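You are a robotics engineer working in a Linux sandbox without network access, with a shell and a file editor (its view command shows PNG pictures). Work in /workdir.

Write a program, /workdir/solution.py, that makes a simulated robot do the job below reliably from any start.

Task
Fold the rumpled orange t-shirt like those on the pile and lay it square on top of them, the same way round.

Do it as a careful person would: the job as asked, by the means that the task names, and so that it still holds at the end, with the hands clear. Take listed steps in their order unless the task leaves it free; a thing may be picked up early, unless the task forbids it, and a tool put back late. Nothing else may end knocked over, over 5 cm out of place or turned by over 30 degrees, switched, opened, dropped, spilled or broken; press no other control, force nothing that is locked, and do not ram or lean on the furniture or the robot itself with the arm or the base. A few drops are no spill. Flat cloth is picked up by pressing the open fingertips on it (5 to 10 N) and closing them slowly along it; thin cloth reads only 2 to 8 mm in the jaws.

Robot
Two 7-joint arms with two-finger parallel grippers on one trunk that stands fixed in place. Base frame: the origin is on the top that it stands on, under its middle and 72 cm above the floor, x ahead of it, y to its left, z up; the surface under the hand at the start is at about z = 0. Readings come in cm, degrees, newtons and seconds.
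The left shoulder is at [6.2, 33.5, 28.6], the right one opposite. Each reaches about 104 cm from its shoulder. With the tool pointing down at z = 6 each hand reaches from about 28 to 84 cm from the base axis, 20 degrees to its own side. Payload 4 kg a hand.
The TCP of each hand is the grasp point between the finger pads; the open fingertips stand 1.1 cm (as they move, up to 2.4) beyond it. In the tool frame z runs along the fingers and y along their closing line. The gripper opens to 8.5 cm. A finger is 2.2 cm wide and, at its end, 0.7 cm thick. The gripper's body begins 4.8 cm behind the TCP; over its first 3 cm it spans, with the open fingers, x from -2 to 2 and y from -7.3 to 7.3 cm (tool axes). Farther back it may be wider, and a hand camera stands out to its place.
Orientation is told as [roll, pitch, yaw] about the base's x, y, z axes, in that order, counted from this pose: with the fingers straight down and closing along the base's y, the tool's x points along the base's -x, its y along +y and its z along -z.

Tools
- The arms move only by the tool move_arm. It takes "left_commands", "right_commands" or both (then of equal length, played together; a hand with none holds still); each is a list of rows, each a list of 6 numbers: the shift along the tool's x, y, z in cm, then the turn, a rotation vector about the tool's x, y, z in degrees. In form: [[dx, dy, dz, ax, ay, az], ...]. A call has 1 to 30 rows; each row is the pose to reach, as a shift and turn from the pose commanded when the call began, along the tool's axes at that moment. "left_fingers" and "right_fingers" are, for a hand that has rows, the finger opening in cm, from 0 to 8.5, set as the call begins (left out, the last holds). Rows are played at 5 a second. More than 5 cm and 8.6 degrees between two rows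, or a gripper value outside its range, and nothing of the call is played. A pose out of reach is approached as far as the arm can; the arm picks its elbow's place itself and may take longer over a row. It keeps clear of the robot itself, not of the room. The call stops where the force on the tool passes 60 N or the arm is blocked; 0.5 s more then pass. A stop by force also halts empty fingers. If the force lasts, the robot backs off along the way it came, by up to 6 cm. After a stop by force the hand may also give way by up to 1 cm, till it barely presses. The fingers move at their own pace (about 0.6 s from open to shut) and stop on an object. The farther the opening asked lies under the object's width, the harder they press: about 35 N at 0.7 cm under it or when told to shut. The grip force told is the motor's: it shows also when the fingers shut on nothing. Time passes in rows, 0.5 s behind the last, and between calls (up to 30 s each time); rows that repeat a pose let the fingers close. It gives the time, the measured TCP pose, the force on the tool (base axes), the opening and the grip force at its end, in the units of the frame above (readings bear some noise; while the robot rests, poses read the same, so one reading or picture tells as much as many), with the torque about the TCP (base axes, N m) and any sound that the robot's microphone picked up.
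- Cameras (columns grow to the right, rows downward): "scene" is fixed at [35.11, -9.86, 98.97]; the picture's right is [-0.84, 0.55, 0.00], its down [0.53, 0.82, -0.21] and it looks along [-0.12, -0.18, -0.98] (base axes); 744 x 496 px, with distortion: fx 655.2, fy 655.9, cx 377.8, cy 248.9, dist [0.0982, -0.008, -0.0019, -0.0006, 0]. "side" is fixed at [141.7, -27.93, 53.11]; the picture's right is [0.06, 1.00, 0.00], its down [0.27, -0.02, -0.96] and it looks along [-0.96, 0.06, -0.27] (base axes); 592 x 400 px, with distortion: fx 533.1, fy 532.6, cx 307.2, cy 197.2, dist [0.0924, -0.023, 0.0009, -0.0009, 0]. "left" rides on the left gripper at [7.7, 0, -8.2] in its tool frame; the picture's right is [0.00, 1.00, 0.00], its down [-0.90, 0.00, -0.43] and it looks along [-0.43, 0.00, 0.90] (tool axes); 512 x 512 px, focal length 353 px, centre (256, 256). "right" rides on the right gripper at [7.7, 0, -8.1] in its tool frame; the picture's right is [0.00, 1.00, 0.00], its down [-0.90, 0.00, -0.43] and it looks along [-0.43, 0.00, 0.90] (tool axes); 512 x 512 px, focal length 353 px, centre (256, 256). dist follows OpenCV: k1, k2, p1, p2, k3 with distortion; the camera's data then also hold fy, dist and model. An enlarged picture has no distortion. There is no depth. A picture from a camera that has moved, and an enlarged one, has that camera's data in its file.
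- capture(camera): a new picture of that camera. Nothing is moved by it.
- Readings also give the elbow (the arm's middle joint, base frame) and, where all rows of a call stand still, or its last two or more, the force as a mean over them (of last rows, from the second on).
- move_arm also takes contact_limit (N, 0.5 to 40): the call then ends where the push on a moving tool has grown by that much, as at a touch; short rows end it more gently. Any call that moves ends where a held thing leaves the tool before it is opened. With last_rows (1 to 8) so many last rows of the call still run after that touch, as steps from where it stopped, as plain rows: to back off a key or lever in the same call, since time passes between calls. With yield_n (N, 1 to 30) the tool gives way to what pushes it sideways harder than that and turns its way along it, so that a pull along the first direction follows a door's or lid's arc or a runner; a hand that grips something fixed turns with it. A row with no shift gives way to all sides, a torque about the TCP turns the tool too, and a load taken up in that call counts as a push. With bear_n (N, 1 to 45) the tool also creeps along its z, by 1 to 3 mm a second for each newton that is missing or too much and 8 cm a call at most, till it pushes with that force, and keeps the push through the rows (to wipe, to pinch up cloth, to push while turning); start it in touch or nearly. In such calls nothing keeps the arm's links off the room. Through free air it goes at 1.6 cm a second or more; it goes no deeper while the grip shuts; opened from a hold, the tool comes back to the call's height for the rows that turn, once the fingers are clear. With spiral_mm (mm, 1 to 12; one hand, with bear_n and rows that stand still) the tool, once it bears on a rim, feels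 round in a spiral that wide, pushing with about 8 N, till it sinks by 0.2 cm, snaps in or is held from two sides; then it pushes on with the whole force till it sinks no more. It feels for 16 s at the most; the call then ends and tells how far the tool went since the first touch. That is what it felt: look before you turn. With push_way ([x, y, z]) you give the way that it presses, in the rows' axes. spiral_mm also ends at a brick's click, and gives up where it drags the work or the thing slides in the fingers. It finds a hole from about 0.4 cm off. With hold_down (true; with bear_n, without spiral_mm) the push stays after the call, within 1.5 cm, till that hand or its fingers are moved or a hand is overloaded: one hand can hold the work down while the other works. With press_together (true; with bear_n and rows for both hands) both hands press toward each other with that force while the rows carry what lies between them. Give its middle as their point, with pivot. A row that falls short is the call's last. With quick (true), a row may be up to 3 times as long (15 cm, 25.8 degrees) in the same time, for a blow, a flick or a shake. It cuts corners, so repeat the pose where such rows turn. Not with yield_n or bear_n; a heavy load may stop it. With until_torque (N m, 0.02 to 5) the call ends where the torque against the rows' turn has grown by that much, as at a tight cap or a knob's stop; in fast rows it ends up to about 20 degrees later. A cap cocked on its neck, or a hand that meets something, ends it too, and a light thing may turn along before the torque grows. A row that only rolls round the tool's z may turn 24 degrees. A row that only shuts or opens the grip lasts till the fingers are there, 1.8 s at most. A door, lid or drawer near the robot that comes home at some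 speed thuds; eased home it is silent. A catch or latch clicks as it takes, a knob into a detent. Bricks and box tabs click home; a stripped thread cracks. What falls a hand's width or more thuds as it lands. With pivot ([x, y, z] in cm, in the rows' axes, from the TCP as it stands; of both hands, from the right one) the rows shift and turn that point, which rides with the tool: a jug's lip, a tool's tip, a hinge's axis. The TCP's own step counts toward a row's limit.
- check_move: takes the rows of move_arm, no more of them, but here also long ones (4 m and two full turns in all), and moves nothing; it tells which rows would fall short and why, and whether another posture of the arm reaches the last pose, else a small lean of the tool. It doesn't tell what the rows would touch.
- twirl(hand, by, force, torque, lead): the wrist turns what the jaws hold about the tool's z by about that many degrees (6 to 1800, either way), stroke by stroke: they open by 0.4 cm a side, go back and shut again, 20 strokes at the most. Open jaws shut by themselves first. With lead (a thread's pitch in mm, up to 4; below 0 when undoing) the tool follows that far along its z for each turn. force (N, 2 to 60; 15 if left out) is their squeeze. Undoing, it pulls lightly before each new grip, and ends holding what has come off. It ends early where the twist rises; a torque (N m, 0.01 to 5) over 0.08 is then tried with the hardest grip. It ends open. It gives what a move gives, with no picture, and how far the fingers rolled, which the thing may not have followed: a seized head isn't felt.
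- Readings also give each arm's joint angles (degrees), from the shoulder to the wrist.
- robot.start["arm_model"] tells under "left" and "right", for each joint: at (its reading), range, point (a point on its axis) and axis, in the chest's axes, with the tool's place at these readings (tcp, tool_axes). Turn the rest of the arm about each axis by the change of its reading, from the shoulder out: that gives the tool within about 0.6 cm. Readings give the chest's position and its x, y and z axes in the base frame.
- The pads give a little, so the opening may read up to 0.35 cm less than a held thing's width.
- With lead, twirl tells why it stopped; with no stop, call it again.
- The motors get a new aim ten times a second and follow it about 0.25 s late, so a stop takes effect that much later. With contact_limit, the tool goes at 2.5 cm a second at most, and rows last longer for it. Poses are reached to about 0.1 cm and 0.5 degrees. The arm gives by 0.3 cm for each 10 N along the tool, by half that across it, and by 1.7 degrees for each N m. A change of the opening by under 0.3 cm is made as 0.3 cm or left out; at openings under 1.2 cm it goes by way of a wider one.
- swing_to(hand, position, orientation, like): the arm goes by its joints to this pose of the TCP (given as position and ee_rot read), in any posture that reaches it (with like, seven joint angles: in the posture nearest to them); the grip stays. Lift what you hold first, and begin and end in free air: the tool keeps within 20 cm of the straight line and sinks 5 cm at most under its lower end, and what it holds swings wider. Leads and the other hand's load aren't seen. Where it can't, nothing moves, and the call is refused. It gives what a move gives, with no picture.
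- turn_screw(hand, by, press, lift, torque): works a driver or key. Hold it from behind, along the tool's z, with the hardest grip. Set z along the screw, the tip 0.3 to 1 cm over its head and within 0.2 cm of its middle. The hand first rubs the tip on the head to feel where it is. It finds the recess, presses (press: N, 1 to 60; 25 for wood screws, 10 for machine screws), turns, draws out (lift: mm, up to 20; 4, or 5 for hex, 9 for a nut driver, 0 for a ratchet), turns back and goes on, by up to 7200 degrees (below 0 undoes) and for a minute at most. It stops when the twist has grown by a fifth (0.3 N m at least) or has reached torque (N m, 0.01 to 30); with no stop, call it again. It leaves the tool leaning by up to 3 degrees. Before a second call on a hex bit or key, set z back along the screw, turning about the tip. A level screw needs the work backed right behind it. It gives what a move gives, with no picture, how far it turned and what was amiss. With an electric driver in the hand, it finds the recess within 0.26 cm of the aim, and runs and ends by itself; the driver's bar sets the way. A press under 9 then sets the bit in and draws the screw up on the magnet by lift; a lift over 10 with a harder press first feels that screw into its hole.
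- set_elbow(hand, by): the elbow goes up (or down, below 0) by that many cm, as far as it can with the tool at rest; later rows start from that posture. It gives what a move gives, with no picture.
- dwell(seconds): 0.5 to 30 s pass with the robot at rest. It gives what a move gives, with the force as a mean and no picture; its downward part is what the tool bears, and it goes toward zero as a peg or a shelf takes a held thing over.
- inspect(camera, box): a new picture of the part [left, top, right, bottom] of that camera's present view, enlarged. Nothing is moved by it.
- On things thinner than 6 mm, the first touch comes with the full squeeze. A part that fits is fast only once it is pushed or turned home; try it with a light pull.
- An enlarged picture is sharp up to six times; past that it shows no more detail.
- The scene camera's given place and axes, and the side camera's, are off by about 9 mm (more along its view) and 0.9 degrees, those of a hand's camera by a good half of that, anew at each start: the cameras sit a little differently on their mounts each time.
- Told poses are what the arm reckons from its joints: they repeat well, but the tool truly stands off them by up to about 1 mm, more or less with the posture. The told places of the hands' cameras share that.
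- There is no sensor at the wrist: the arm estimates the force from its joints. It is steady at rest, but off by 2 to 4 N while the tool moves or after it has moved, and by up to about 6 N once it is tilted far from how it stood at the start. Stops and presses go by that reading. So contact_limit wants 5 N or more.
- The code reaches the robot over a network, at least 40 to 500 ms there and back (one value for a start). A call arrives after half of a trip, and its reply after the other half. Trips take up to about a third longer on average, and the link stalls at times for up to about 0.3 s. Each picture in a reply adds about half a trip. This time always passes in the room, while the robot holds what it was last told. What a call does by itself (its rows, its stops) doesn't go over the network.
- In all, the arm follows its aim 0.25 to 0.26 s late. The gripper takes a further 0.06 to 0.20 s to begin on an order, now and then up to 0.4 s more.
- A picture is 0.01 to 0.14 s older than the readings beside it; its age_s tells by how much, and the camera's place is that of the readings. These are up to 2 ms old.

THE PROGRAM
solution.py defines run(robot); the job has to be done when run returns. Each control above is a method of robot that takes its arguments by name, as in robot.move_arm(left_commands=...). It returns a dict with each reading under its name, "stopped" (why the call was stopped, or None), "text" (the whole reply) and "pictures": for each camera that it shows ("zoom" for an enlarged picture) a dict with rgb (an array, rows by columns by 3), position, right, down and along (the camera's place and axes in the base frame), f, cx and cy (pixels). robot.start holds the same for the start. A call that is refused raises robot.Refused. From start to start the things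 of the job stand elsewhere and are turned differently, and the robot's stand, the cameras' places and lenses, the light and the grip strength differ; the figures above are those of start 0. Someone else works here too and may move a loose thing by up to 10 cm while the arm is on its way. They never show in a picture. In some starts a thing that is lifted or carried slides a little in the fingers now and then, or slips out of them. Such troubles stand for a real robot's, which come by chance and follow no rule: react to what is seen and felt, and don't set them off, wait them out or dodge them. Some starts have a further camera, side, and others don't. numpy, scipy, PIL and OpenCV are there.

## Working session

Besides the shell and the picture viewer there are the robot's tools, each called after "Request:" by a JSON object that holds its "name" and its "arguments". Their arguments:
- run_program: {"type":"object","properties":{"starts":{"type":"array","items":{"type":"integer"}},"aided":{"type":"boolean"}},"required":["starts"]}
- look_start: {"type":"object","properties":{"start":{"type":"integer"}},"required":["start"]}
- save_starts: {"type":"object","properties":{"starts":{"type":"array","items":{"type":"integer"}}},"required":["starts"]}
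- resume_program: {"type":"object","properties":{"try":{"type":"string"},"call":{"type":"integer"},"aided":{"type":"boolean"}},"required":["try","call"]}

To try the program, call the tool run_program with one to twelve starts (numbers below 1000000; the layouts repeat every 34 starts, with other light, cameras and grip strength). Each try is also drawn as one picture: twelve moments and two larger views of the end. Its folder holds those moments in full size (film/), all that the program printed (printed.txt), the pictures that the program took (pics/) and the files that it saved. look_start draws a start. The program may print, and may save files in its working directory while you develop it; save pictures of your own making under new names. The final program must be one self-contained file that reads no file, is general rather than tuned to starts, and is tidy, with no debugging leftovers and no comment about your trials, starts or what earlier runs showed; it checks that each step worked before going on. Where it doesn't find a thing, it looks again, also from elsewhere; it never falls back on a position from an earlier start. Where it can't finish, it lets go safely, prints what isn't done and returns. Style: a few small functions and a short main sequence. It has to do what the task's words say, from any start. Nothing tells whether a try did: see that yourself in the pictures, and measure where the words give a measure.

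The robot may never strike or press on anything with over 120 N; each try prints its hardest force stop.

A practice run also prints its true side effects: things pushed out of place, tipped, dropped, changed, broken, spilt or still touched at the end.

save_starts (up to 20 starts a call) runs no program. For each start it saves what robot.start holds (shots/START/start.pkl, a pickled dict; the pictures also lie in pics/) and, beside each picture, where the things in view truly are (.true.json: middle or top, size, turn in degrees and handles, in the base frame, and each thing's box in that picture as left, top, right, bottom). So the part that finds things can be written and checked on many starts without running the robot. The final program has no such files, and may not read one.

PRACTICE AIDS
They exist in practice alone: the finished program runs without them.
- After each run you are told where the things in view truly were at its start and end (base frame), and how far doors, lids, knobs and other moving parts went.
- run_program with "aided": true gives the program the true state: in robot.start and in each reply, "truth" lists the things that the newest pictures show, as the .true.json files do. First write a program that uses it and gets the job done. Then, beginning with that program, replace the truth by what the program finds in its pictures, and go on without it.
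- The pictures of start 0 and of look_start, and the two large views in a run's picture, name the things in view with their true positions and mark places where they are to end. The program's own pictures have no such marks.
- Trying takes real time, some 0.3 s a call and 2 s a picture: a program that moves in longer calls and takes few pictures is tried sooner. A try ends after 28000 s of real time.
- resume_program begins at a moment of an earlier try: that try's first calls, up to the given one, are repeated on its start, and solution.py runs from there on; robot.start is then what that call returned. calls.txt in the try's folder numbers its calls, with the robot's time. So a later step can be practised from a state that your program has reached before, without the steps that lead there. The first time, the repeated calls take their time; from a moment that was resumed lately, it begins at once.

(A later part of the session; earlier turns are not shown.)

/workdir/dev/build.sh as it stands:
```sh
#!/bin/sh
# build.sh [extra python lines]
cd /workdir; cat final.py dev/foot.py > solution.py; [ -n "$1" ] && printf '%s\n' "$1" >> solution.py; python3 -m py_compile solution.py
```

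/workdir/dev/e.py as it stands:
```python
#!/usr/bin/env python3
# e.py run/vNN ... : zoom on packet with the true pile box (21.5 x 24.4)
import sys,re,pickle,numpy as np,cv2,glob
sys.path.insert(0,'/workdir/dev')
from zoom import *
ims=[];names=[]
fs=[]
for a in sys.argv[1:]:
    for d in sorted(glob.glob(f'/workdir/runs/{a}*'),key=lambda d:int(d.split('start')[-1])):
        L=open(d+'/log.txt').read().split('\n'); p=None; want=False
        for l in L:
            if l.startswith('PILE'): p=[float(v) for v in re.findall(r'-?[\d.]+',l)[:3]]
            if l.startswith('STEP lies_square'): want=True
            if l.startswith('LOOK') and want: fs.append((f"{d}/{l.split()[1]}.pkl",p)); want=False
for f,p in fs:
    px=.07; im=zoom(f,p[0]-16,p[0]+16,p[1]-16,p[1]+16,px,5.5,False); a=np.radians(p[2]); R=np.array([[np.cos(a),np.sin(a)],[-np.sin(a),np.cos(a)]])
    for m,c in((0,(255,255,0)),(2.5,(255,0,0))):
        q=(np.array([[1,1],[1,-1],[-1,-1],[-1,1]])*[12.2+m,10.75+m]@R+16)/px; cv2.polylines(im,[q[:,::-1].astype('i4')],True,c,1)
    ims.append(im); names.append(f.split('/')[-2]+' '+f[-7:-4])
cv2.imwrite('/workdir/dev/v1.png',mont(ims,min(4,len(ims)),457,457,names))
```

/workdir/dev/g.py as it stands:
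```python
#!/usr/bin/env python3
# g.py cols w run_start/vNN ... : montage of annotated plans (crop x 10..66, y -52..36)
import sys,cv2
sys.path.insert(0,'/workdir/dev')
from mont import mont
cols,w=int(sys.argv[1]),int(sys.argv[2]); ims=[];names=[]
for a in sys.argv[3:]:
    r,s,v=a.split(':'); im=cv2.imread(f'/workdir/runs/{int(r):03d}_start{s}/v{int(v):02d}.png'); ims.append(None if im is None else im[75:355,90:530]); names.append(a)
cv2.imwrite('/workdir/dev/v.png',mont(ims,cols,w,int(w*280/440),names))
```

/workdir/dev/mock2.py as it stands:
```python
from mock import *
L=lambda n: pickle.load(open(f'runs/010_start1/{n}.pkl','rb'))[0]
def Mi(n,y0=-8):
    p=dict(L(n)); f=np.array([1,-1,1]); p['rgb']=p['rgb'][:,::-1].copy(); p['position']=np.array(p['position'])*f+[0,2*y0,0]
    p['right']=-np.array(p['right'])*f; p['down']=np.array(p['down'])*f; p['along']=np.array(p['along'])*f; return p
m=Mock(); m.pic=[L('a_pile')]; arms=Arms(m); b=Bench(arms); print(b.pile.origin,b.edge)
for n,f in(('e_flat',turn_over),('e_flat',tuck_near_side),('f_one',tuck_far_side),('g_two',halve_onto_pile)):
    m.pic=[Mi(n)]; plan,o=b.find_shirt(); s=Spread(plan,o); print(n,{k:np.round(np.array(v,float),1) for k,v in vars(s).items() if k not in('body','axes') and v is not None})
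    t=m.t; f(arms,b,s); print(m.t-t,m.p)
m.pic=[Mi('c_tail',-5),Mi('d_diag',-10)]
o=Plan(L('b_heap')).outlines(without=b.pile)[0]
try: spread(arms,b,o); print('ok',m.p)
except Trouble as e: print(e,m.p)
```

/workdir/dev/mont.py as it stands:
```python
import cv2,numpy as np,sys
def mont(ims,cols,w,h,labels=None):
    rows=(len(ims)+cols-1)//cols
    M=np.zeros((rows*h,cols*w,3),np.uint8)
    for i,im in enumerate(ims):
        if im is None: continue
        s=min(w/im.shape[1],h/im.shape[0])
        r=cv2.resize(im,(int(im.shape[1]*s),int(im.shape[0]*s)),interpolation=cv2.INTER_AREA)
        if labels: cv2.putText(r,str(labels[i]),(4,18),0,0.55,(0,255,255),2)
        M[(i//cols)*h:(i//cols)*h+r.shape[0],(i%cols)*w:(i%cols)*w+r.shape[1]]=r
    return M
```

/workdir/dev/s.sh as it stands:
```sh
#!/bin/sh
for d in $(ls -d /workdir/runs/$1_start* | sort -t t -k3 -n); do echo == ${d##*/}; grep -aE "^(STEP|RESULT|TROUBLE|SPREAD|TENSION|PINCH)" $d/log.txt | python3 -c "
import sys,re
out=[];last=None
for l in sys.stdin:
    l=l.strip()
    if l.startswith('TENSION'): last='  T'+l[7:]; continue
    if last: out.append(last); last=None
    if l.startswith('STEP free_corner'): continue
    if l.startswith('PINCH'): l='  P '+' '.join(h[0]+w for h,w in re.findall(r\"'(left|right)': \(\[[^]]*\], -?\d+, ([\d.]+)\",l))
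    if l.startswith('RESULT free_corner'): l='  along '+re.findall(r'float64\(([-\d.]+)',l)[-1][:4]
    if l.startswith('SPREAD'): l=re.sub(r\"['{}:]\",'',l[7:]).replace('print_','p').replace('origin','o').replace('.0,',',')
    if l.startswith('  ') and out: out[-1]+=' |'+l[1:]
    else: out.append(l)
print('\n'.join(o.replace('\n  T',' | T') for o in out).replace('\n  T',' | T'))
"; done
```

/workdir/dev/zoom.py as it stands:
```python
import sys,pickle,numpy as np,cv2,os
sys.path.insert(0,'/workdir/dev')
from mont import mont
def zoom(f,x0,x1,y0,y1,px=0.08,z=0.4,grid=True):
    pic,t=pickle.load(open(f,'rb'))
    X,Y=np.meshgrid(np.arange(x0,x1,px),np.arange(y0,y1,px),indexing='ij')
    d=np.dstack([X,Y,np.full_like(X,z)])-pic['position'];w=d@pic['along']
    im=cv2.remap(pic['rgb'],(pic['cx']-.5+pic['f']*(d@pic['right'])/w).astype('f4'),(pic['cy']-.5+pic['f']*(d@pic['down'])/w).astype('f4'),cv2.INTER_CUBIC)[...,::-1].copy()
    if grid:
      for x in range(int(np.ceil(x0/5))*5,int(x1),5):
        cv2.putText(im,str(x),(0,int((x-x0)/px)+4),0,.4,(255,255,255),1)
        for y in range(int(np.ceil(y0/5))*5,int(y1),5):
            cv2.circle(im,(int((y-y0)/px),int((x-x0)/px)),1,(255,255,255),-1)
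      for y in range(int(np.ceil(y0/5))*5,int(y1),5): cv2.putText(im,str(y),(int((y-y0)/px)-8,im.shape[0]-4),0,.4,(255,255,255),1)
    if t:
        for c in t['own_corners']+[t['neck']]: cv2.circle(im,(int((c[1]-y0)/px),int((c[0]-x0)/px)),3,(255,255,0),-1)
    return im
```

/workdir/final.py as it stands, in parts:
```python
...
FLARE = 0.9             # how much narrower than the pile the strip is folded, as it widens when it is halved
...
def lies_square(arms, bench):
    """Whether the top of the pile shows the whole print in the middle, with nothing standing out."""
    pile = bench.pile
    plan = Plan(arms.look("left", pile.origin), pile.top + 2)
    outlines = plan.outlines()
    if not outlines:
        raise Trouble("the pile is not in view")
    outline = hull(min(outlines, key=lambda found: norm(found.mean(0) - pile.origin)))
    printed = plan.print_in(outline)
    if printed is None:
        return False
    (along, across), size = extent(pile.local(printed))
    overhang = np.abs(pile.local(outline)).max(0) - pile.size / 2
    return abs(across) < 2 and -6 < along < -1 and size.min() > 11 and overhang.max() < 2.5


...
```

View /workdir/dev/v.png

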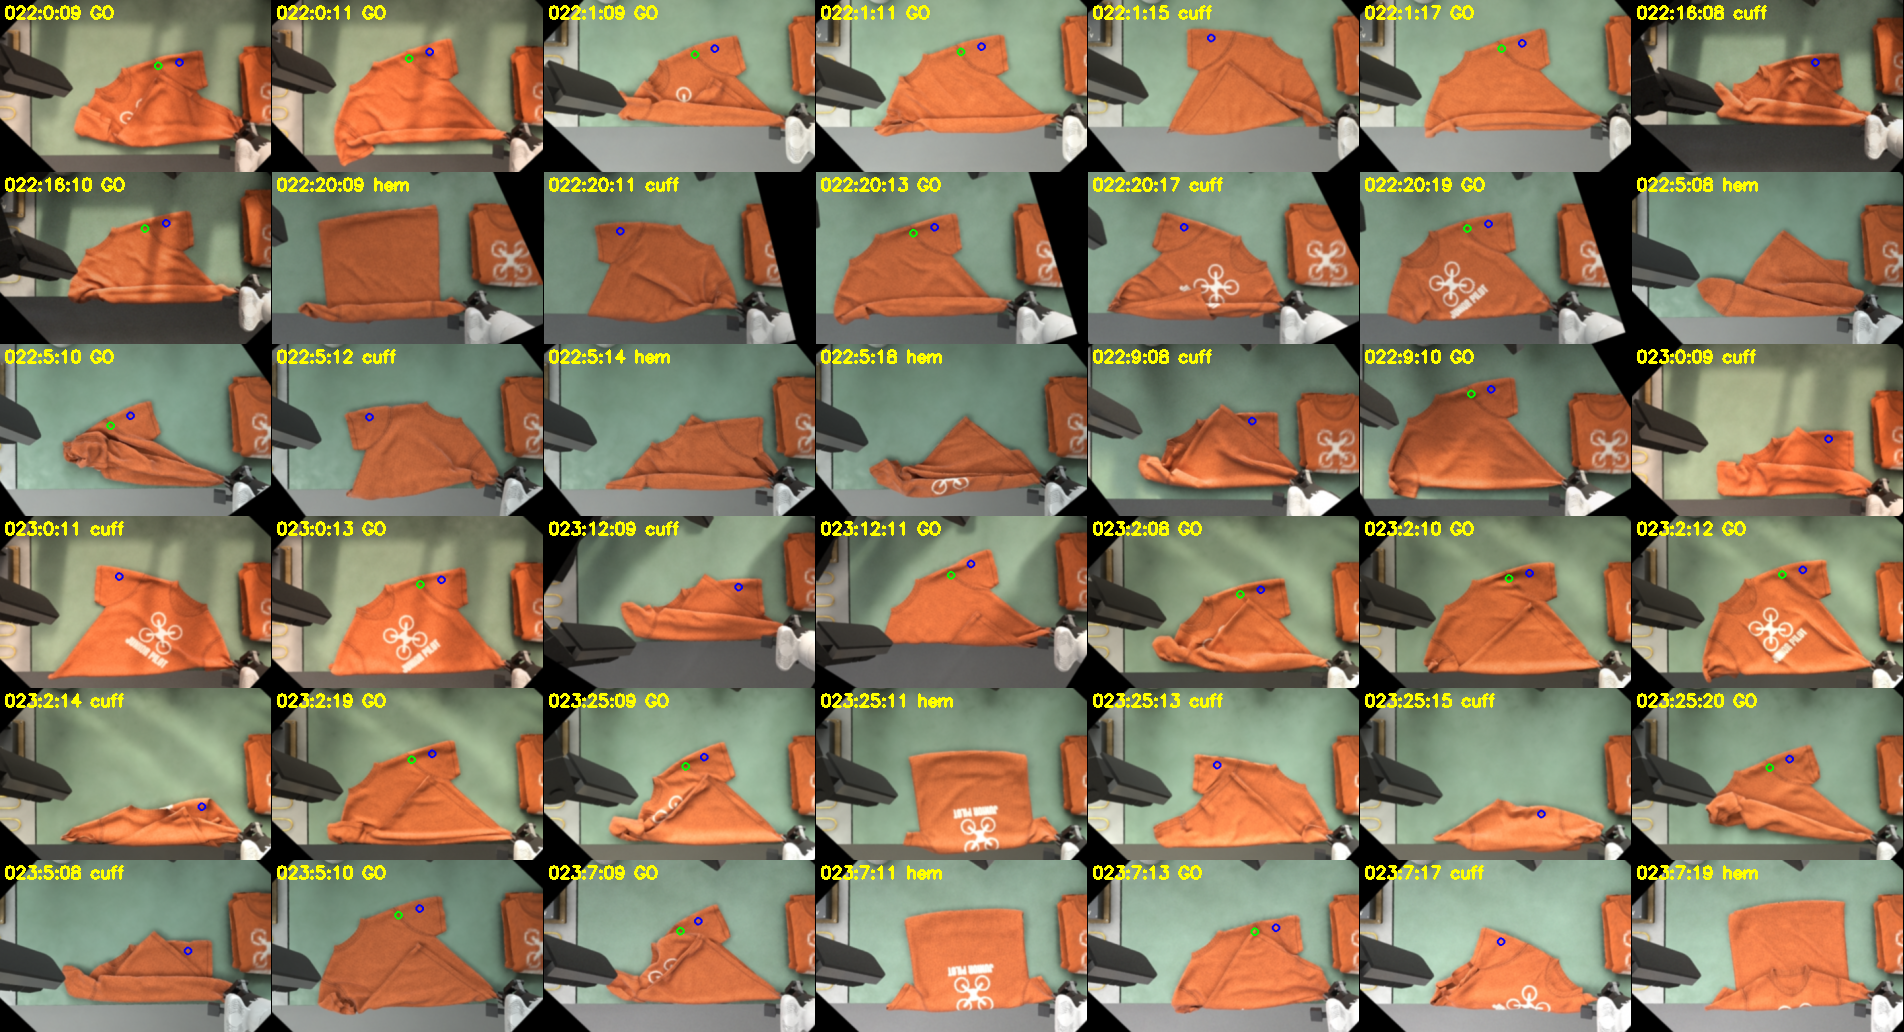

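```bash
cd /workdir && sed -i 's/-6 < along < -1 and size.min() > 11 and overhang.max() < 2.5/-6 < along < -1.5 and size.min() > 11 and overhang.max() < 2.2/' final.py && PYTHONPATH=$PYTHONPATH:/workdir python3 dev/mock2.py 2>&1 | tail -1 | cut -c1-200; dev/build.sh "_D.limit=520; _D.stop_at_end=False"
```

```text
the shirt does not fall open {'left': array([45.6, 20.8, 16. ]), 'right': array([ 21.3, -20.7,  16.8])}
```

Request:
{"name": "run_program", "arguments": {"starts": [4,8,11,17,22,30], "aided": true}}

```text
start 4: the program ran to its end; ended at 521 s after 214 calls; force stops 0; side effects: club tee is still touched; picture: runs/024_start4/film.png
truly, at the start (base frame, cm): orange t-shirt middle [26.3, -16.2, 3.3], its own corners (two of the hem, then the upper outer ends) [[27.9, -11.3, 3.5], [29.3, -13.3, 0.1], [26.5, -20.2, 0.1], [21.4, -5.2, 1.1]], the middle of its top edge [20.0, -16.9, 0.2], 18% lying open
truly, at the end (base frame, cm): orange t-shirt middle [40.2, -12.6, 0.8], its own corners (two of the hem, then the upper outer ends) [[45.3, 17.2, 1.5], [30.9, -8.3, 1.4], [46.7, -40.1, 0.7], [20.0, -4.9, 0.6]], the middle of its top edge [30.6, -27.3, 0.2], 50% lying open; folded orange t-shirt middle [27.0, 27.3, 3.1], turned 91.0 degrees; folded orange t-shirt middle [26.2, 26.8, 1.0], turned 89.0 degrees; orange motor arm middle [40.5, 51.6, 3.5], turned 90.0 degrees; blue motor arm middle [34.7, 51.6, 3.5], turned 90.0 degrees; arm parts board middle [26.8, 51.2, 1.1], turned 90.0 degrees; thumb nut middle [17.5, 45.2, 1.2], turned -90.0 degrees; orange motor arm middle [28.9, 51.6, 3.5], turned 90.0 degrees; thumb nut middle [17.5, 49.2, 1.2], turned -90.0 degrees; red spacer middle [12.5, 45.2, 2.1], turned 90.0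 degrees
dev stop

start 8: the program ran to its end; ended at 518 s after 210 calls; force stops 0; side effects: none; picture: runs/024_start8/film.png
truly, at the start (base frame, cm): orange t-shirt middle [15.9, -7.8, 3.3], its own corners (two of the hem, then the upper outer ends) [[19.0, -3.6, 3.5], [19.7, -6.0, 0.1], [14.8, -11.7, 0.1], [14.7, 4.2, 1.1]], the middle of its top edge [9.7, -6.5, 0.2], 17% lying open
truly, at the end (base frame, cm): orange t-shirt middle [26.5, 32.1, 5.5], its own corners (two of the hem, then the upper outer ends) [[15.6, 25.5, 4.8], [18.6, 39.9, 5.6], [21.6, 31.0, 5.1], [21.8, 35.5, 5.4]], the middle of its top edge [14.6, 30.6, 4.5], 28% lying open; folded orange t-shirt middle [27.0, 32.3, 3.1], turned 91.0 degrees
The shirt lies folded on the pile.

start 11: the program ran to its end; ended at 383 s after 151 calls; force stops 0; side effects: none; picture: runs/024_start11/film.png
truly, at the start (base frame, cm): orange t-shirt middle [23.9, -21.0, 3.3], its own corners (two of the hem, then the upper outer ends) [[25.9, -16.3, 3.5], [27.2, -18.5, 0.1], [23.7, -25.1, 0.1], [20.1, -9.7, 1.1]], the middle of its top edge [17.6, -21.2, 0.2], 17% lying open
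truly, at the end (base frame, cm): orange t-shirt middle [32.0, 27.4, 5.4], its own corners (two of the hem, then the upper outer ends) [[21.7, 21.8, 4.9], [22.5, 33.2, 5.2], [25.9, 25.5, 5.0], [25.9, 29.9, 5.4]], the middle of its top edge [19.8, 28.4, 3.7], 28% lying open; folded orange t-shirt middle [32.0, 27.3, 3.1], turned 91.0 degrees
The shirt lies folded on the pile.

start 17: the program ran to its end; ended at 523 s after 201 calls; force stops 0; side effects: club tee is still touched; picture: runs/024_start17/film.png
truly, at the start (base frame, cm): orange t-shirt middle [32.3, -20.2, 3.3], its own corners (two of the hem, then the upper outer ends) [[34.8, -15.7, 3.5], [35.8, -18.0, 0.1], [31.6, -24.2, 0.1], [29.7, -8.5, 1.1]], the middle of its top edge [26.0, -19.7, 0.2], 17% lying open; folded orange t-shirt middle [37.0, 22.3, 3.1], turned 91.0 degrees; folded orange t-shirt middle [36.2, 21.8, 1.0], turned 89.0 degrees
truly, at the end (base frame, cm): orange t-shirt middle [33.2, 8.2, 4.5], its own corners (two of the hem, then the upper outer ends) [[29.3, -15.6, 0.2], [32.4, -10.1, 0.4], [29.1, 18.4, 4.4], [40.7, 7.0, 1.3]], the middle of its top edge [35.1, 24.4, 17.1], 29% lying open; folded orange t-shirt middle [37.0, 22.3, 3.1], turned 91.0 degrees; folded orange t-shirt middle [36.2, 21.8, 1.0], turned 89.0 degrees; thumb nut middle [27.5, 40.2, 1.2], turned -90.0 degrees; red spacer middle [22.5, 40.2, 2.1], turned 90.0 degrees; thumb nut middle [27.5, 44.2, 1.2], turned -90.0 degrees; red spacer middle [22.5, 44.2, 2.1], turned 90.0 degrees; arm parts board middle [36.8, 46.2, 1.1], turned 90.0 degrees; blue motor arm middle [33.1, 46.6, 3.5], turned 90.0 degrees; orange motor arm middle [38.9, 46.6, 3.5], turned 90.0 degrees; thumb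 nut middle [27.5, 48.2, 1.2], turned -90.0 degrees; red spacer middle [22.5, 48.2, 2.1], turned 90.0 degrees; blue motor arm middle [44.7, 46.6, 3.5], turned 90.0 degrees; orange motor arm middle [50.5, 46.6, 3.5], turned 90.0 degrees; thumb nut middle [27.5, 52.2, 1.2], turned -90.0 degrees; red spacer middle [22.5, 52.2, 2.1], turned 90.0 degrees
Trying again: the trailing end of the shirt is not in view.
dev stop

start 22: the program ran to its end; ended at 520 s after 210 calls; force stops 0; side effects: club tee is still touched; picture: runs/024_start22/film.png
truly, at the start (base frame, cm): orange t-shirt middle [34.7, -13.7, 3.3], its own corners (two of the hem, then the upper outer ends) [[35.5, -8.6, 3.5], [37.2, -10.4, 0.1], [35.5, -17.6, 0.1], [28.1, -3.6, 1.1]], the middle of its top edge [28.6, -15.4, 0.2], 17% lying open; folded orange t-shirt middle [37.0, 32.3, 3.1], turned 91.0 degrees; folded orange t-shirt middle [36.2, 31.8, 1.0], turned 89.0 degrees
truly, at the end (base frame, cm): orange t-shirt middle [34.6, -12.3, 9.2], its own corners (two of the hem, then the upper outer ends) [[28.4, 12.7, 22.4], [43.5, 12.9, 0.4], [35.1, -22.4, 6.6], [31.7, -25.5, 10.7]], the middle of its top edge [35.7, -34.5, 9.8], 37% lying open; folded orange t-shirt middle [37.0, 32.3, 3.1], turned 91.0 degrees; folded orange t-shirt middle [36.2, 31.8, 1.0], turned 89.0 degrees
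Trying again: no cloth in the left hand.
dev stop

start 30: the program ran to its end; ended at 520 s after 201 calls; force stops 0; side effects: club tee is still touched; picture: runs/024_start30/film.png
truly, at the start (base frame, cm): orange t-shirt middle [29.0, -7.7, 3.3], its own corners (two of the hem, then the upper outer ends) [[31.5, -3.2, 3.5], [32.5, -5.5, 0.1], [28.3, -11.7, 0.1], [26.4, 4.0, 1.1]], the middle of its top edge [22.7, -7.1, 0.2], 17% lying open
truly, at the end (base frame, cm): orange t-shirt middle [49.3, -7.4, 0.1], its own corners (two of the hem, then the upper outer ends) [[39.1, -2.7, 0.2], [56.4, 21.6, 1.2], [27.0, -1.5, 0.8], [58.5, -30.8, -8.7]], the middle of its top edge [39.7, -22.9, 0.2], 57% lying open; folded orange t-shirt middle [37.0, 32.3, 3.1], turned 91.0 degrees; folded orange t-shirt middle [36.2, 31.8, 1.0], turned 89.0 degrees; orange motor arm middle [50.5, 56.6, 3.5], turned 90.0 degrees; blue motor arm middle [44.7, 56.6, 3.5], turned 90.0 degrees; arm parts board middle [36.8, 56.2, 1.1], turned 90.0 degrees; thumb nut middle [27.5, 50.2, 1.2], turned -90.0 degrees; orange motor arm middle [38.9, 56.6, 3.5], turned 90.0 degrees; thumb nut middle [27.5, 54.2, 1.2], turned -90.0 degrees
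dev stop
```

```bash
cd /workdir && dev/s.sh 024 | cut -c1-420; python3 dev/t4.py 024 >/dev/null
```

```text
== 024_start4
o [14.2, -10.4], angle -65, flat 0, smooth 0, width 5.3, length 18.2, waver 2.4, collar 17.9
STEP spread call 16 | P r0.42 | P l0.49 | T 5.7 span 46.7 0.49 0.42 | along 0.08 | P r0.42 | P l0.46 | T 5.0 span 49.3 0.46 0.42 | along 0.16 | P l0.42 | P r0.46 | T 4.2 span 58.0 0.42 0.46 | along 0.28 | P r0.34
STEP lay_flat call 102 | T 4.6 span 37.5 0.42 0.34
o [21, -13.2], angle -75.7, flat 0, smooth 0, width 21.1, length 28, waver 2.7, pat [8.2, 18.4], psize [12.2, 15.1], collar 16.6, tucked 0.0
STEP spread call 114 | P r0.49 | P l0.46 | T 4.6 span 51.9 0.46 0.23 | along 0.37 | P l0.34 | P r0.46 | T 5.0 span 56.6 0.34 0.46 | along 0.47 | P l0.46 | P r0.42 | T 4.2 span 48.1 0.42 0.34 | along 0.41 | P l0.34 | P r0.42 | T 3.3 span 58.0 0.34 0.42 | along 0.33 | P r4.56
== 024_start8
o [0.9, -1.1], angle -55.1, flat 0, smooth 0, width 12.1, length 20.1, waver 3.6, collar 13.1
STEP spread call 18 | P r0.41 | P l0.44 | T 4.2 span 51.0 0.44 0.41 | along 0.26 | P r0.44 | P l0.41 | T 4.0 span 55.2 0.41 0.44 | along 0.39 | P r0.41
STEP lay_flat call 75 | T 4.1 span 41.5 0.41 0.41
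o [44.8, 16.8], angle -90, flat 0, smooth 0.0
STEP spread call 89 | P l0.32 | P r0.44 | T 4.2 span 57.3 0.32 0.44 | along 0.42 | P r0.36 | P l0.44 | T 4.1 span 52.2 0.44 0.36 | along 0.36 | P r0.32
STEP lay_flat call 142 | T 5.5 span 41.9 0.44 0.32
o [33.7, 17.2], angle -106.6, flat 1, smooth 0, width 23.9, length 43.7, waver 0.9, collar 19.3
STEP turn_over call 157 | P l0.36 r0.36
STEP lay_flat call 161 | T 6.0 span 42.6 0.36 0.36
o [20.7, 14.9], angle -86.8, flat 1, smooth 1, width 27.3, length 46.2, waver 0.3, pat [30.6, 15.4], psize [13.8, 13.0], collar 15.5, tucked 0.0
STEP tuck_near_side call 175 | P l0.32 r0.36
o [21.5, 16.8], angle -89.9, flat 1, smooth 1, width 27.4, length 46.9, waver 0.2, pat [30.9, 9.7], psize [13.8, 12.8], collar 10.6, tucked 1.0
STEP tuck_far_side call 186 | P l0.36 r0.41
o [23.5, 16.6], angle -91.5, flat 1, smooth 1, width 20.4, length 46.7, waver 0.3, pat [30.8, 10.7], psize [14.6, 12.8], collar 13.1, tucked 1.0
STEP halve_onto_pile call 197 | P l0.77 r0.68
STEP lies_square call 205
RESULT lies_square True
== 024_start11
o [11.8, -14.7], angle -65.5, flat 0, smooth 0, width 6.6, length 19.1, waver 2.6, collar 17.1
STEP spread call 17 | P r0.4 | P l0.53 | T 5.6 span 47.2 0.53 0.4 | along 0.11 | P r0.35 | P l0.4 | T 5.5 span 57.8 0.4 0.35 | along 0.33 | P r0.33
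STEP lay_flat call 73 | T 5.2 span 42.4 0.4 0.33
o [34.8, 8.6], angle -112.4, flat 1, smooth 0, width 30, length 41.7, waver 0.5, pat [22.7, 14.7], psize [16.5, 12.4], collar 13.2, tucked 0.0
STEP turn_over call 85 | P l0.44 r0.33
STEP lay_flat call 89 | T 4.4 span 41.9 0.44 0.33
o [23, 13.9], angle -92.1, flat 1, smooth 0, width 31.7, length 46.7, waver 0.5, collar 14.9
STEP turn_over call 102 | P l0.4 r0.4
STEP lay_flat call 106 | T 3.1 span 42.8 0.4 0.4
o [22.7, 9.6], angle -88.8, flat 1, smooth 1, width 30.2, length 46.4, waver 0.2, pat [29.8, 15.7], psize [14.1, 12.7], collar 17.7, tucked 0.0
STEP tuck_near_side call 116 | P l0.33 r0.35
o [27.9, 11.5], angle -89.8, flat 1, smooth 1, width 26.2, length 47.5, waver 0.2, pat [30.4, 8.5], psize [13.6, 13.0], collar 9.1, tucked 1.0
STEP tuck_far_side call 130 | P l0.4 r0.35
o [29.3, 11.6], angle -90.2, flat 1, smooth 1, width 20, length 47.5, waver 0.2, pat [30.9, 9.5], psize [14.2, 12.6], collar 10.7, tucked 1.0
STEP halve_onto_pile call 141 | P l0.68 r0.77
STEP lies_square call 149
RESULT lies_square True
== 024_start17
o [18.8, -13.9], angle -61.2, flat 0, smooth 0, width 10.6, length 18.1, waver 3.1, collar 16.1
STEP spread call 14 | P r0.36 | P l0.4 | T 5.2 span 52.8 0.4 0.36 | along 0.27 | P r0.32
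STEP lay_flat call 47 | T 6.0 span 41.4 0.44 0.32
o [33.4, 4.5], angle -97.4, flat 1, smooth 0, width 29, length 44.8, waver 0.1, collar 18.1
STEP turn_over call 61 | P l0.44 r0.4
STEP lay_flat call 65 | T 3.2 span 42.9 0.44 0.4
o [26, 3.9], angle -83, flat 1, smooth 1, width 30.9, length 46.2, waver 0.2, pat [30, 15.9], psize [13.5, 12.5], collar 15.7, tucked 0.0
STEP tuck_near_side call 75 | P l0.32 r0.27
o [28.8, 5.5], angle -87.4, flat 1, smooth 1, width 28.2, length 47, waver 0.4, pat [30.2, 8.8], psize [14.1, 12.4], collar 7.6, tucked 1.0
STEP tuck_far_side call 89 | P l0.32 r0.36
o [30.1, 5.7], angle -87, flat 1, smooth 1, width 19.6, length 47.4, waver 0.3, pat [30.9, 9.6], psize [14.5, 12.5], collar 8.1, tucked 1.0
STEP halve_onto_pile call 100 | P l0.61 r0.71
STEP lies_square call 108
RESULT lies_square False
STEP take_off_pile call 110 | P l0.71
o [27.7, 9.3], angle -85.9, flat 0, smooth 0, width 16.1, length 31.2, waver 1.3, pat [7, 7.1], psize [13, 10.5], collar 8.2, tucked 1.0
STEP spread call 122 | P r0.61
TROUBLE spread the trailing end of the shirt is not in view
STEP put_down call 132
o [24.2, -0.2], angle -81.5, flat 0, smooth 0, width 13.9, length 29.6, waver 0.9, collar 13.5
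STEP spread call 143 | P r0.88 | P l0.36 | T 4.5 span 33.0 0.32 0.8 | along 0.06 | P r0.36 | P l0.4 | T 4.8 span 42.3 0.4 0.32 | along 0.24 | P l0.32
== 024_start22
o [22.9, -8.1], angle -66.6, flat 0, smooth 0, width 5.5, length 18.9, waver 2.3, collar 19.7
STEP spread call 16 | P r0.61 | P l0.45 | T 4.9 span 45.0 0.45 0.64 | along 0.12 | P r0.48 | P l0.45 | T 2.4 span 55.5 0.45 0.32
TROUBLE spread no cloth in the left hand
STEP put_down call 62
o [28, 17.8], angle -77.8, flat 0, smooth 0, width 10.4, length 24.2, waver 1, collar 11.7
STEP spread call 73 | P r0.35 | P l0.64 | T 4.9 span 47.7 0.64 0.32 | along 0.13 | P l0.45 | P r0.35 | T 4.7 span 57.9 0.45 0.35 | along 0.30 | P r0.35
STEP lay_flat call 126 | T 5.3 span 39.6 0.45 0.35
o [42.8, 9.6], angle -122.2, flat 0, smooth 0, width 30.3, length 38.4, waver 0.9, pat [16.1, 13.2], psize [16.7, 10.5], collar 10.7, tucked 0.0
STEP spread call 140 | P l0.26 | P r0.48 | T 4.6 span 50.1 0.19 0.48 | along 0.37 | P l0.26 | P r0.45 | T 5.7 span 56.1 0.26 0.45 | along 0.39 | P r0.38
STEP lay_flat call 192 | T 3.9 span 43.0 0.29 0.38
o [26.2, 11.3], angle -83.6, flat 1, smooth 0, width 32.8, length 46.1, waver 0.1, collar 16.3
STEP turn_over call 204 | P l0.38 r0.35
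STEP lay_flat call 208
== 024_start30
o [15.2, -1.3], angle -61.4, flat 0, smooth 0, width 10.5, length 20, waver 3.1, collar 15.7
STEP spread call 14 | P r0.41 | P l0.35 | T 4.3 span 53.4 0.35 0.41 | along 0.28 | P r0.32
STEP lay_flat call 46 | T 4.5 span 41.4 0.35 0.32
o [43.3, 15.0], angle -114.5, flat 1, smooth 0, width 27.8, length 43.8, waver 0.5, collar 21.3
STEP turn_over call 59 | P l0.35 r0.35
STEP lay_flat call 63 | T 4.5 span 41.7 0.35 0.35
o [30.3, 16.2], angle -92.4, flat 1, smooth 1, width 30.3, length 46.3, waver 0.2, pat [31, 15.9], psize [13.4, 12.7], collar 17.5, tucked 0.0
STEP tuck_near_side call 74 | P l0.35 r0.35
o [28.6, 16.0], angle -83.5, flat 1, smooth 1, width 27, length 47.1, waver 0.4, pat [31.5, 7.0], psize [14.1, 12.4], collar 4.7, tucked 1.0
STEP tuck_far_side call 88 | P l0.35 r0.43
o [30.5, 16.3], angle -85.2, flat 1, smooth 1, width 18.4, length 46.9, waver 0.2, pat [32, 7.3], psize [14.2, 11.9], collar 6.4, tucked 1.0
STEP spread call 99 | P r0.35 | P l0.41 | T 5.7 span 54.9 0.41 0.35 | along 0.30 | P l0.35 | P r0.41 | T 2.9 span 57.8 0.35 0.41 | along 0.43 | P l0.52 | P r0.43 | T 4.6 span 55.9 0.49 0.43 | along 0.84 | P r0.35 | P l0.49 | T 3.2 span 58.0 0.49 0.35 | along 0.37 | P r4.44
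```

View /workdir/dev/v.png

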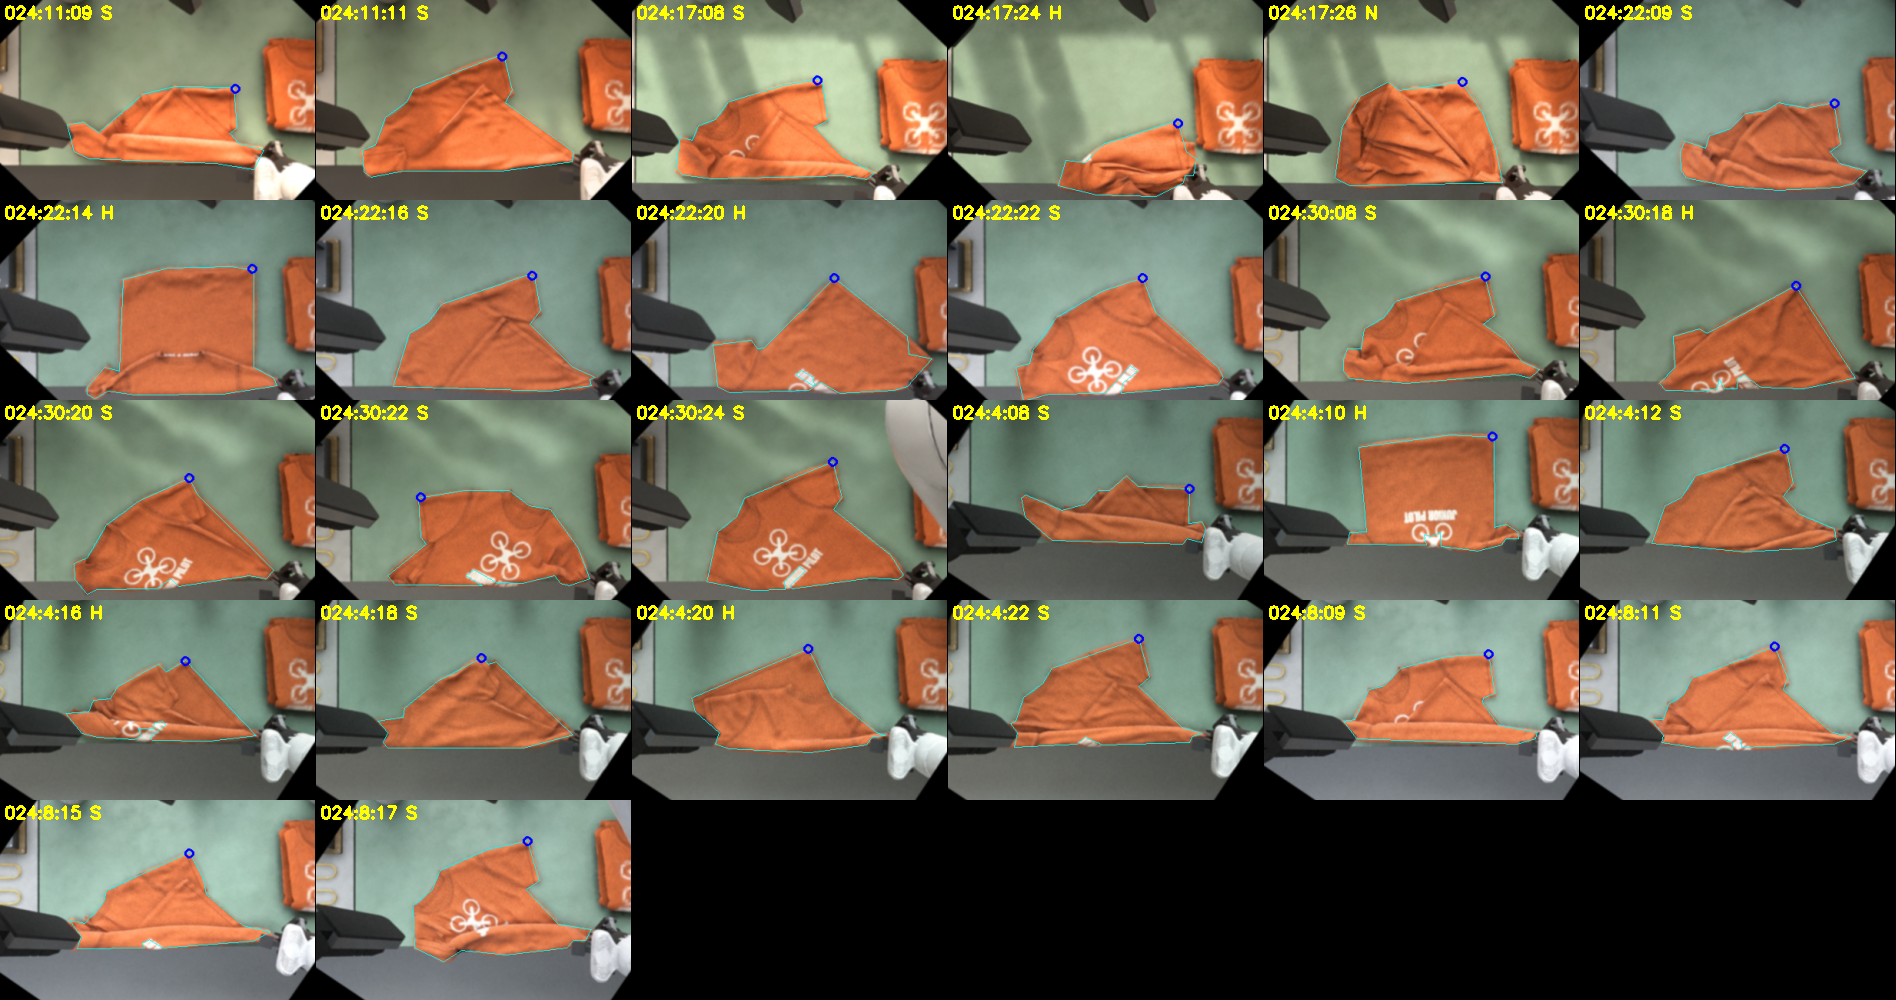

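```bash
cd /workdir && python3 dev/g.py 4 470 24:4:12 24:4:14 24:8:11 24:8:13 24:8:17 24:8:19 24:11:11 24:11:13 24:22:16 24:22:18 24:30:8 24:30:10 24:30:12 24:30:14 24:30:16 24:17:10 24:17:12 24:17:14 24:17:16 24:17:19; python3 dev/e.py 024
```

```text
(no output)
```

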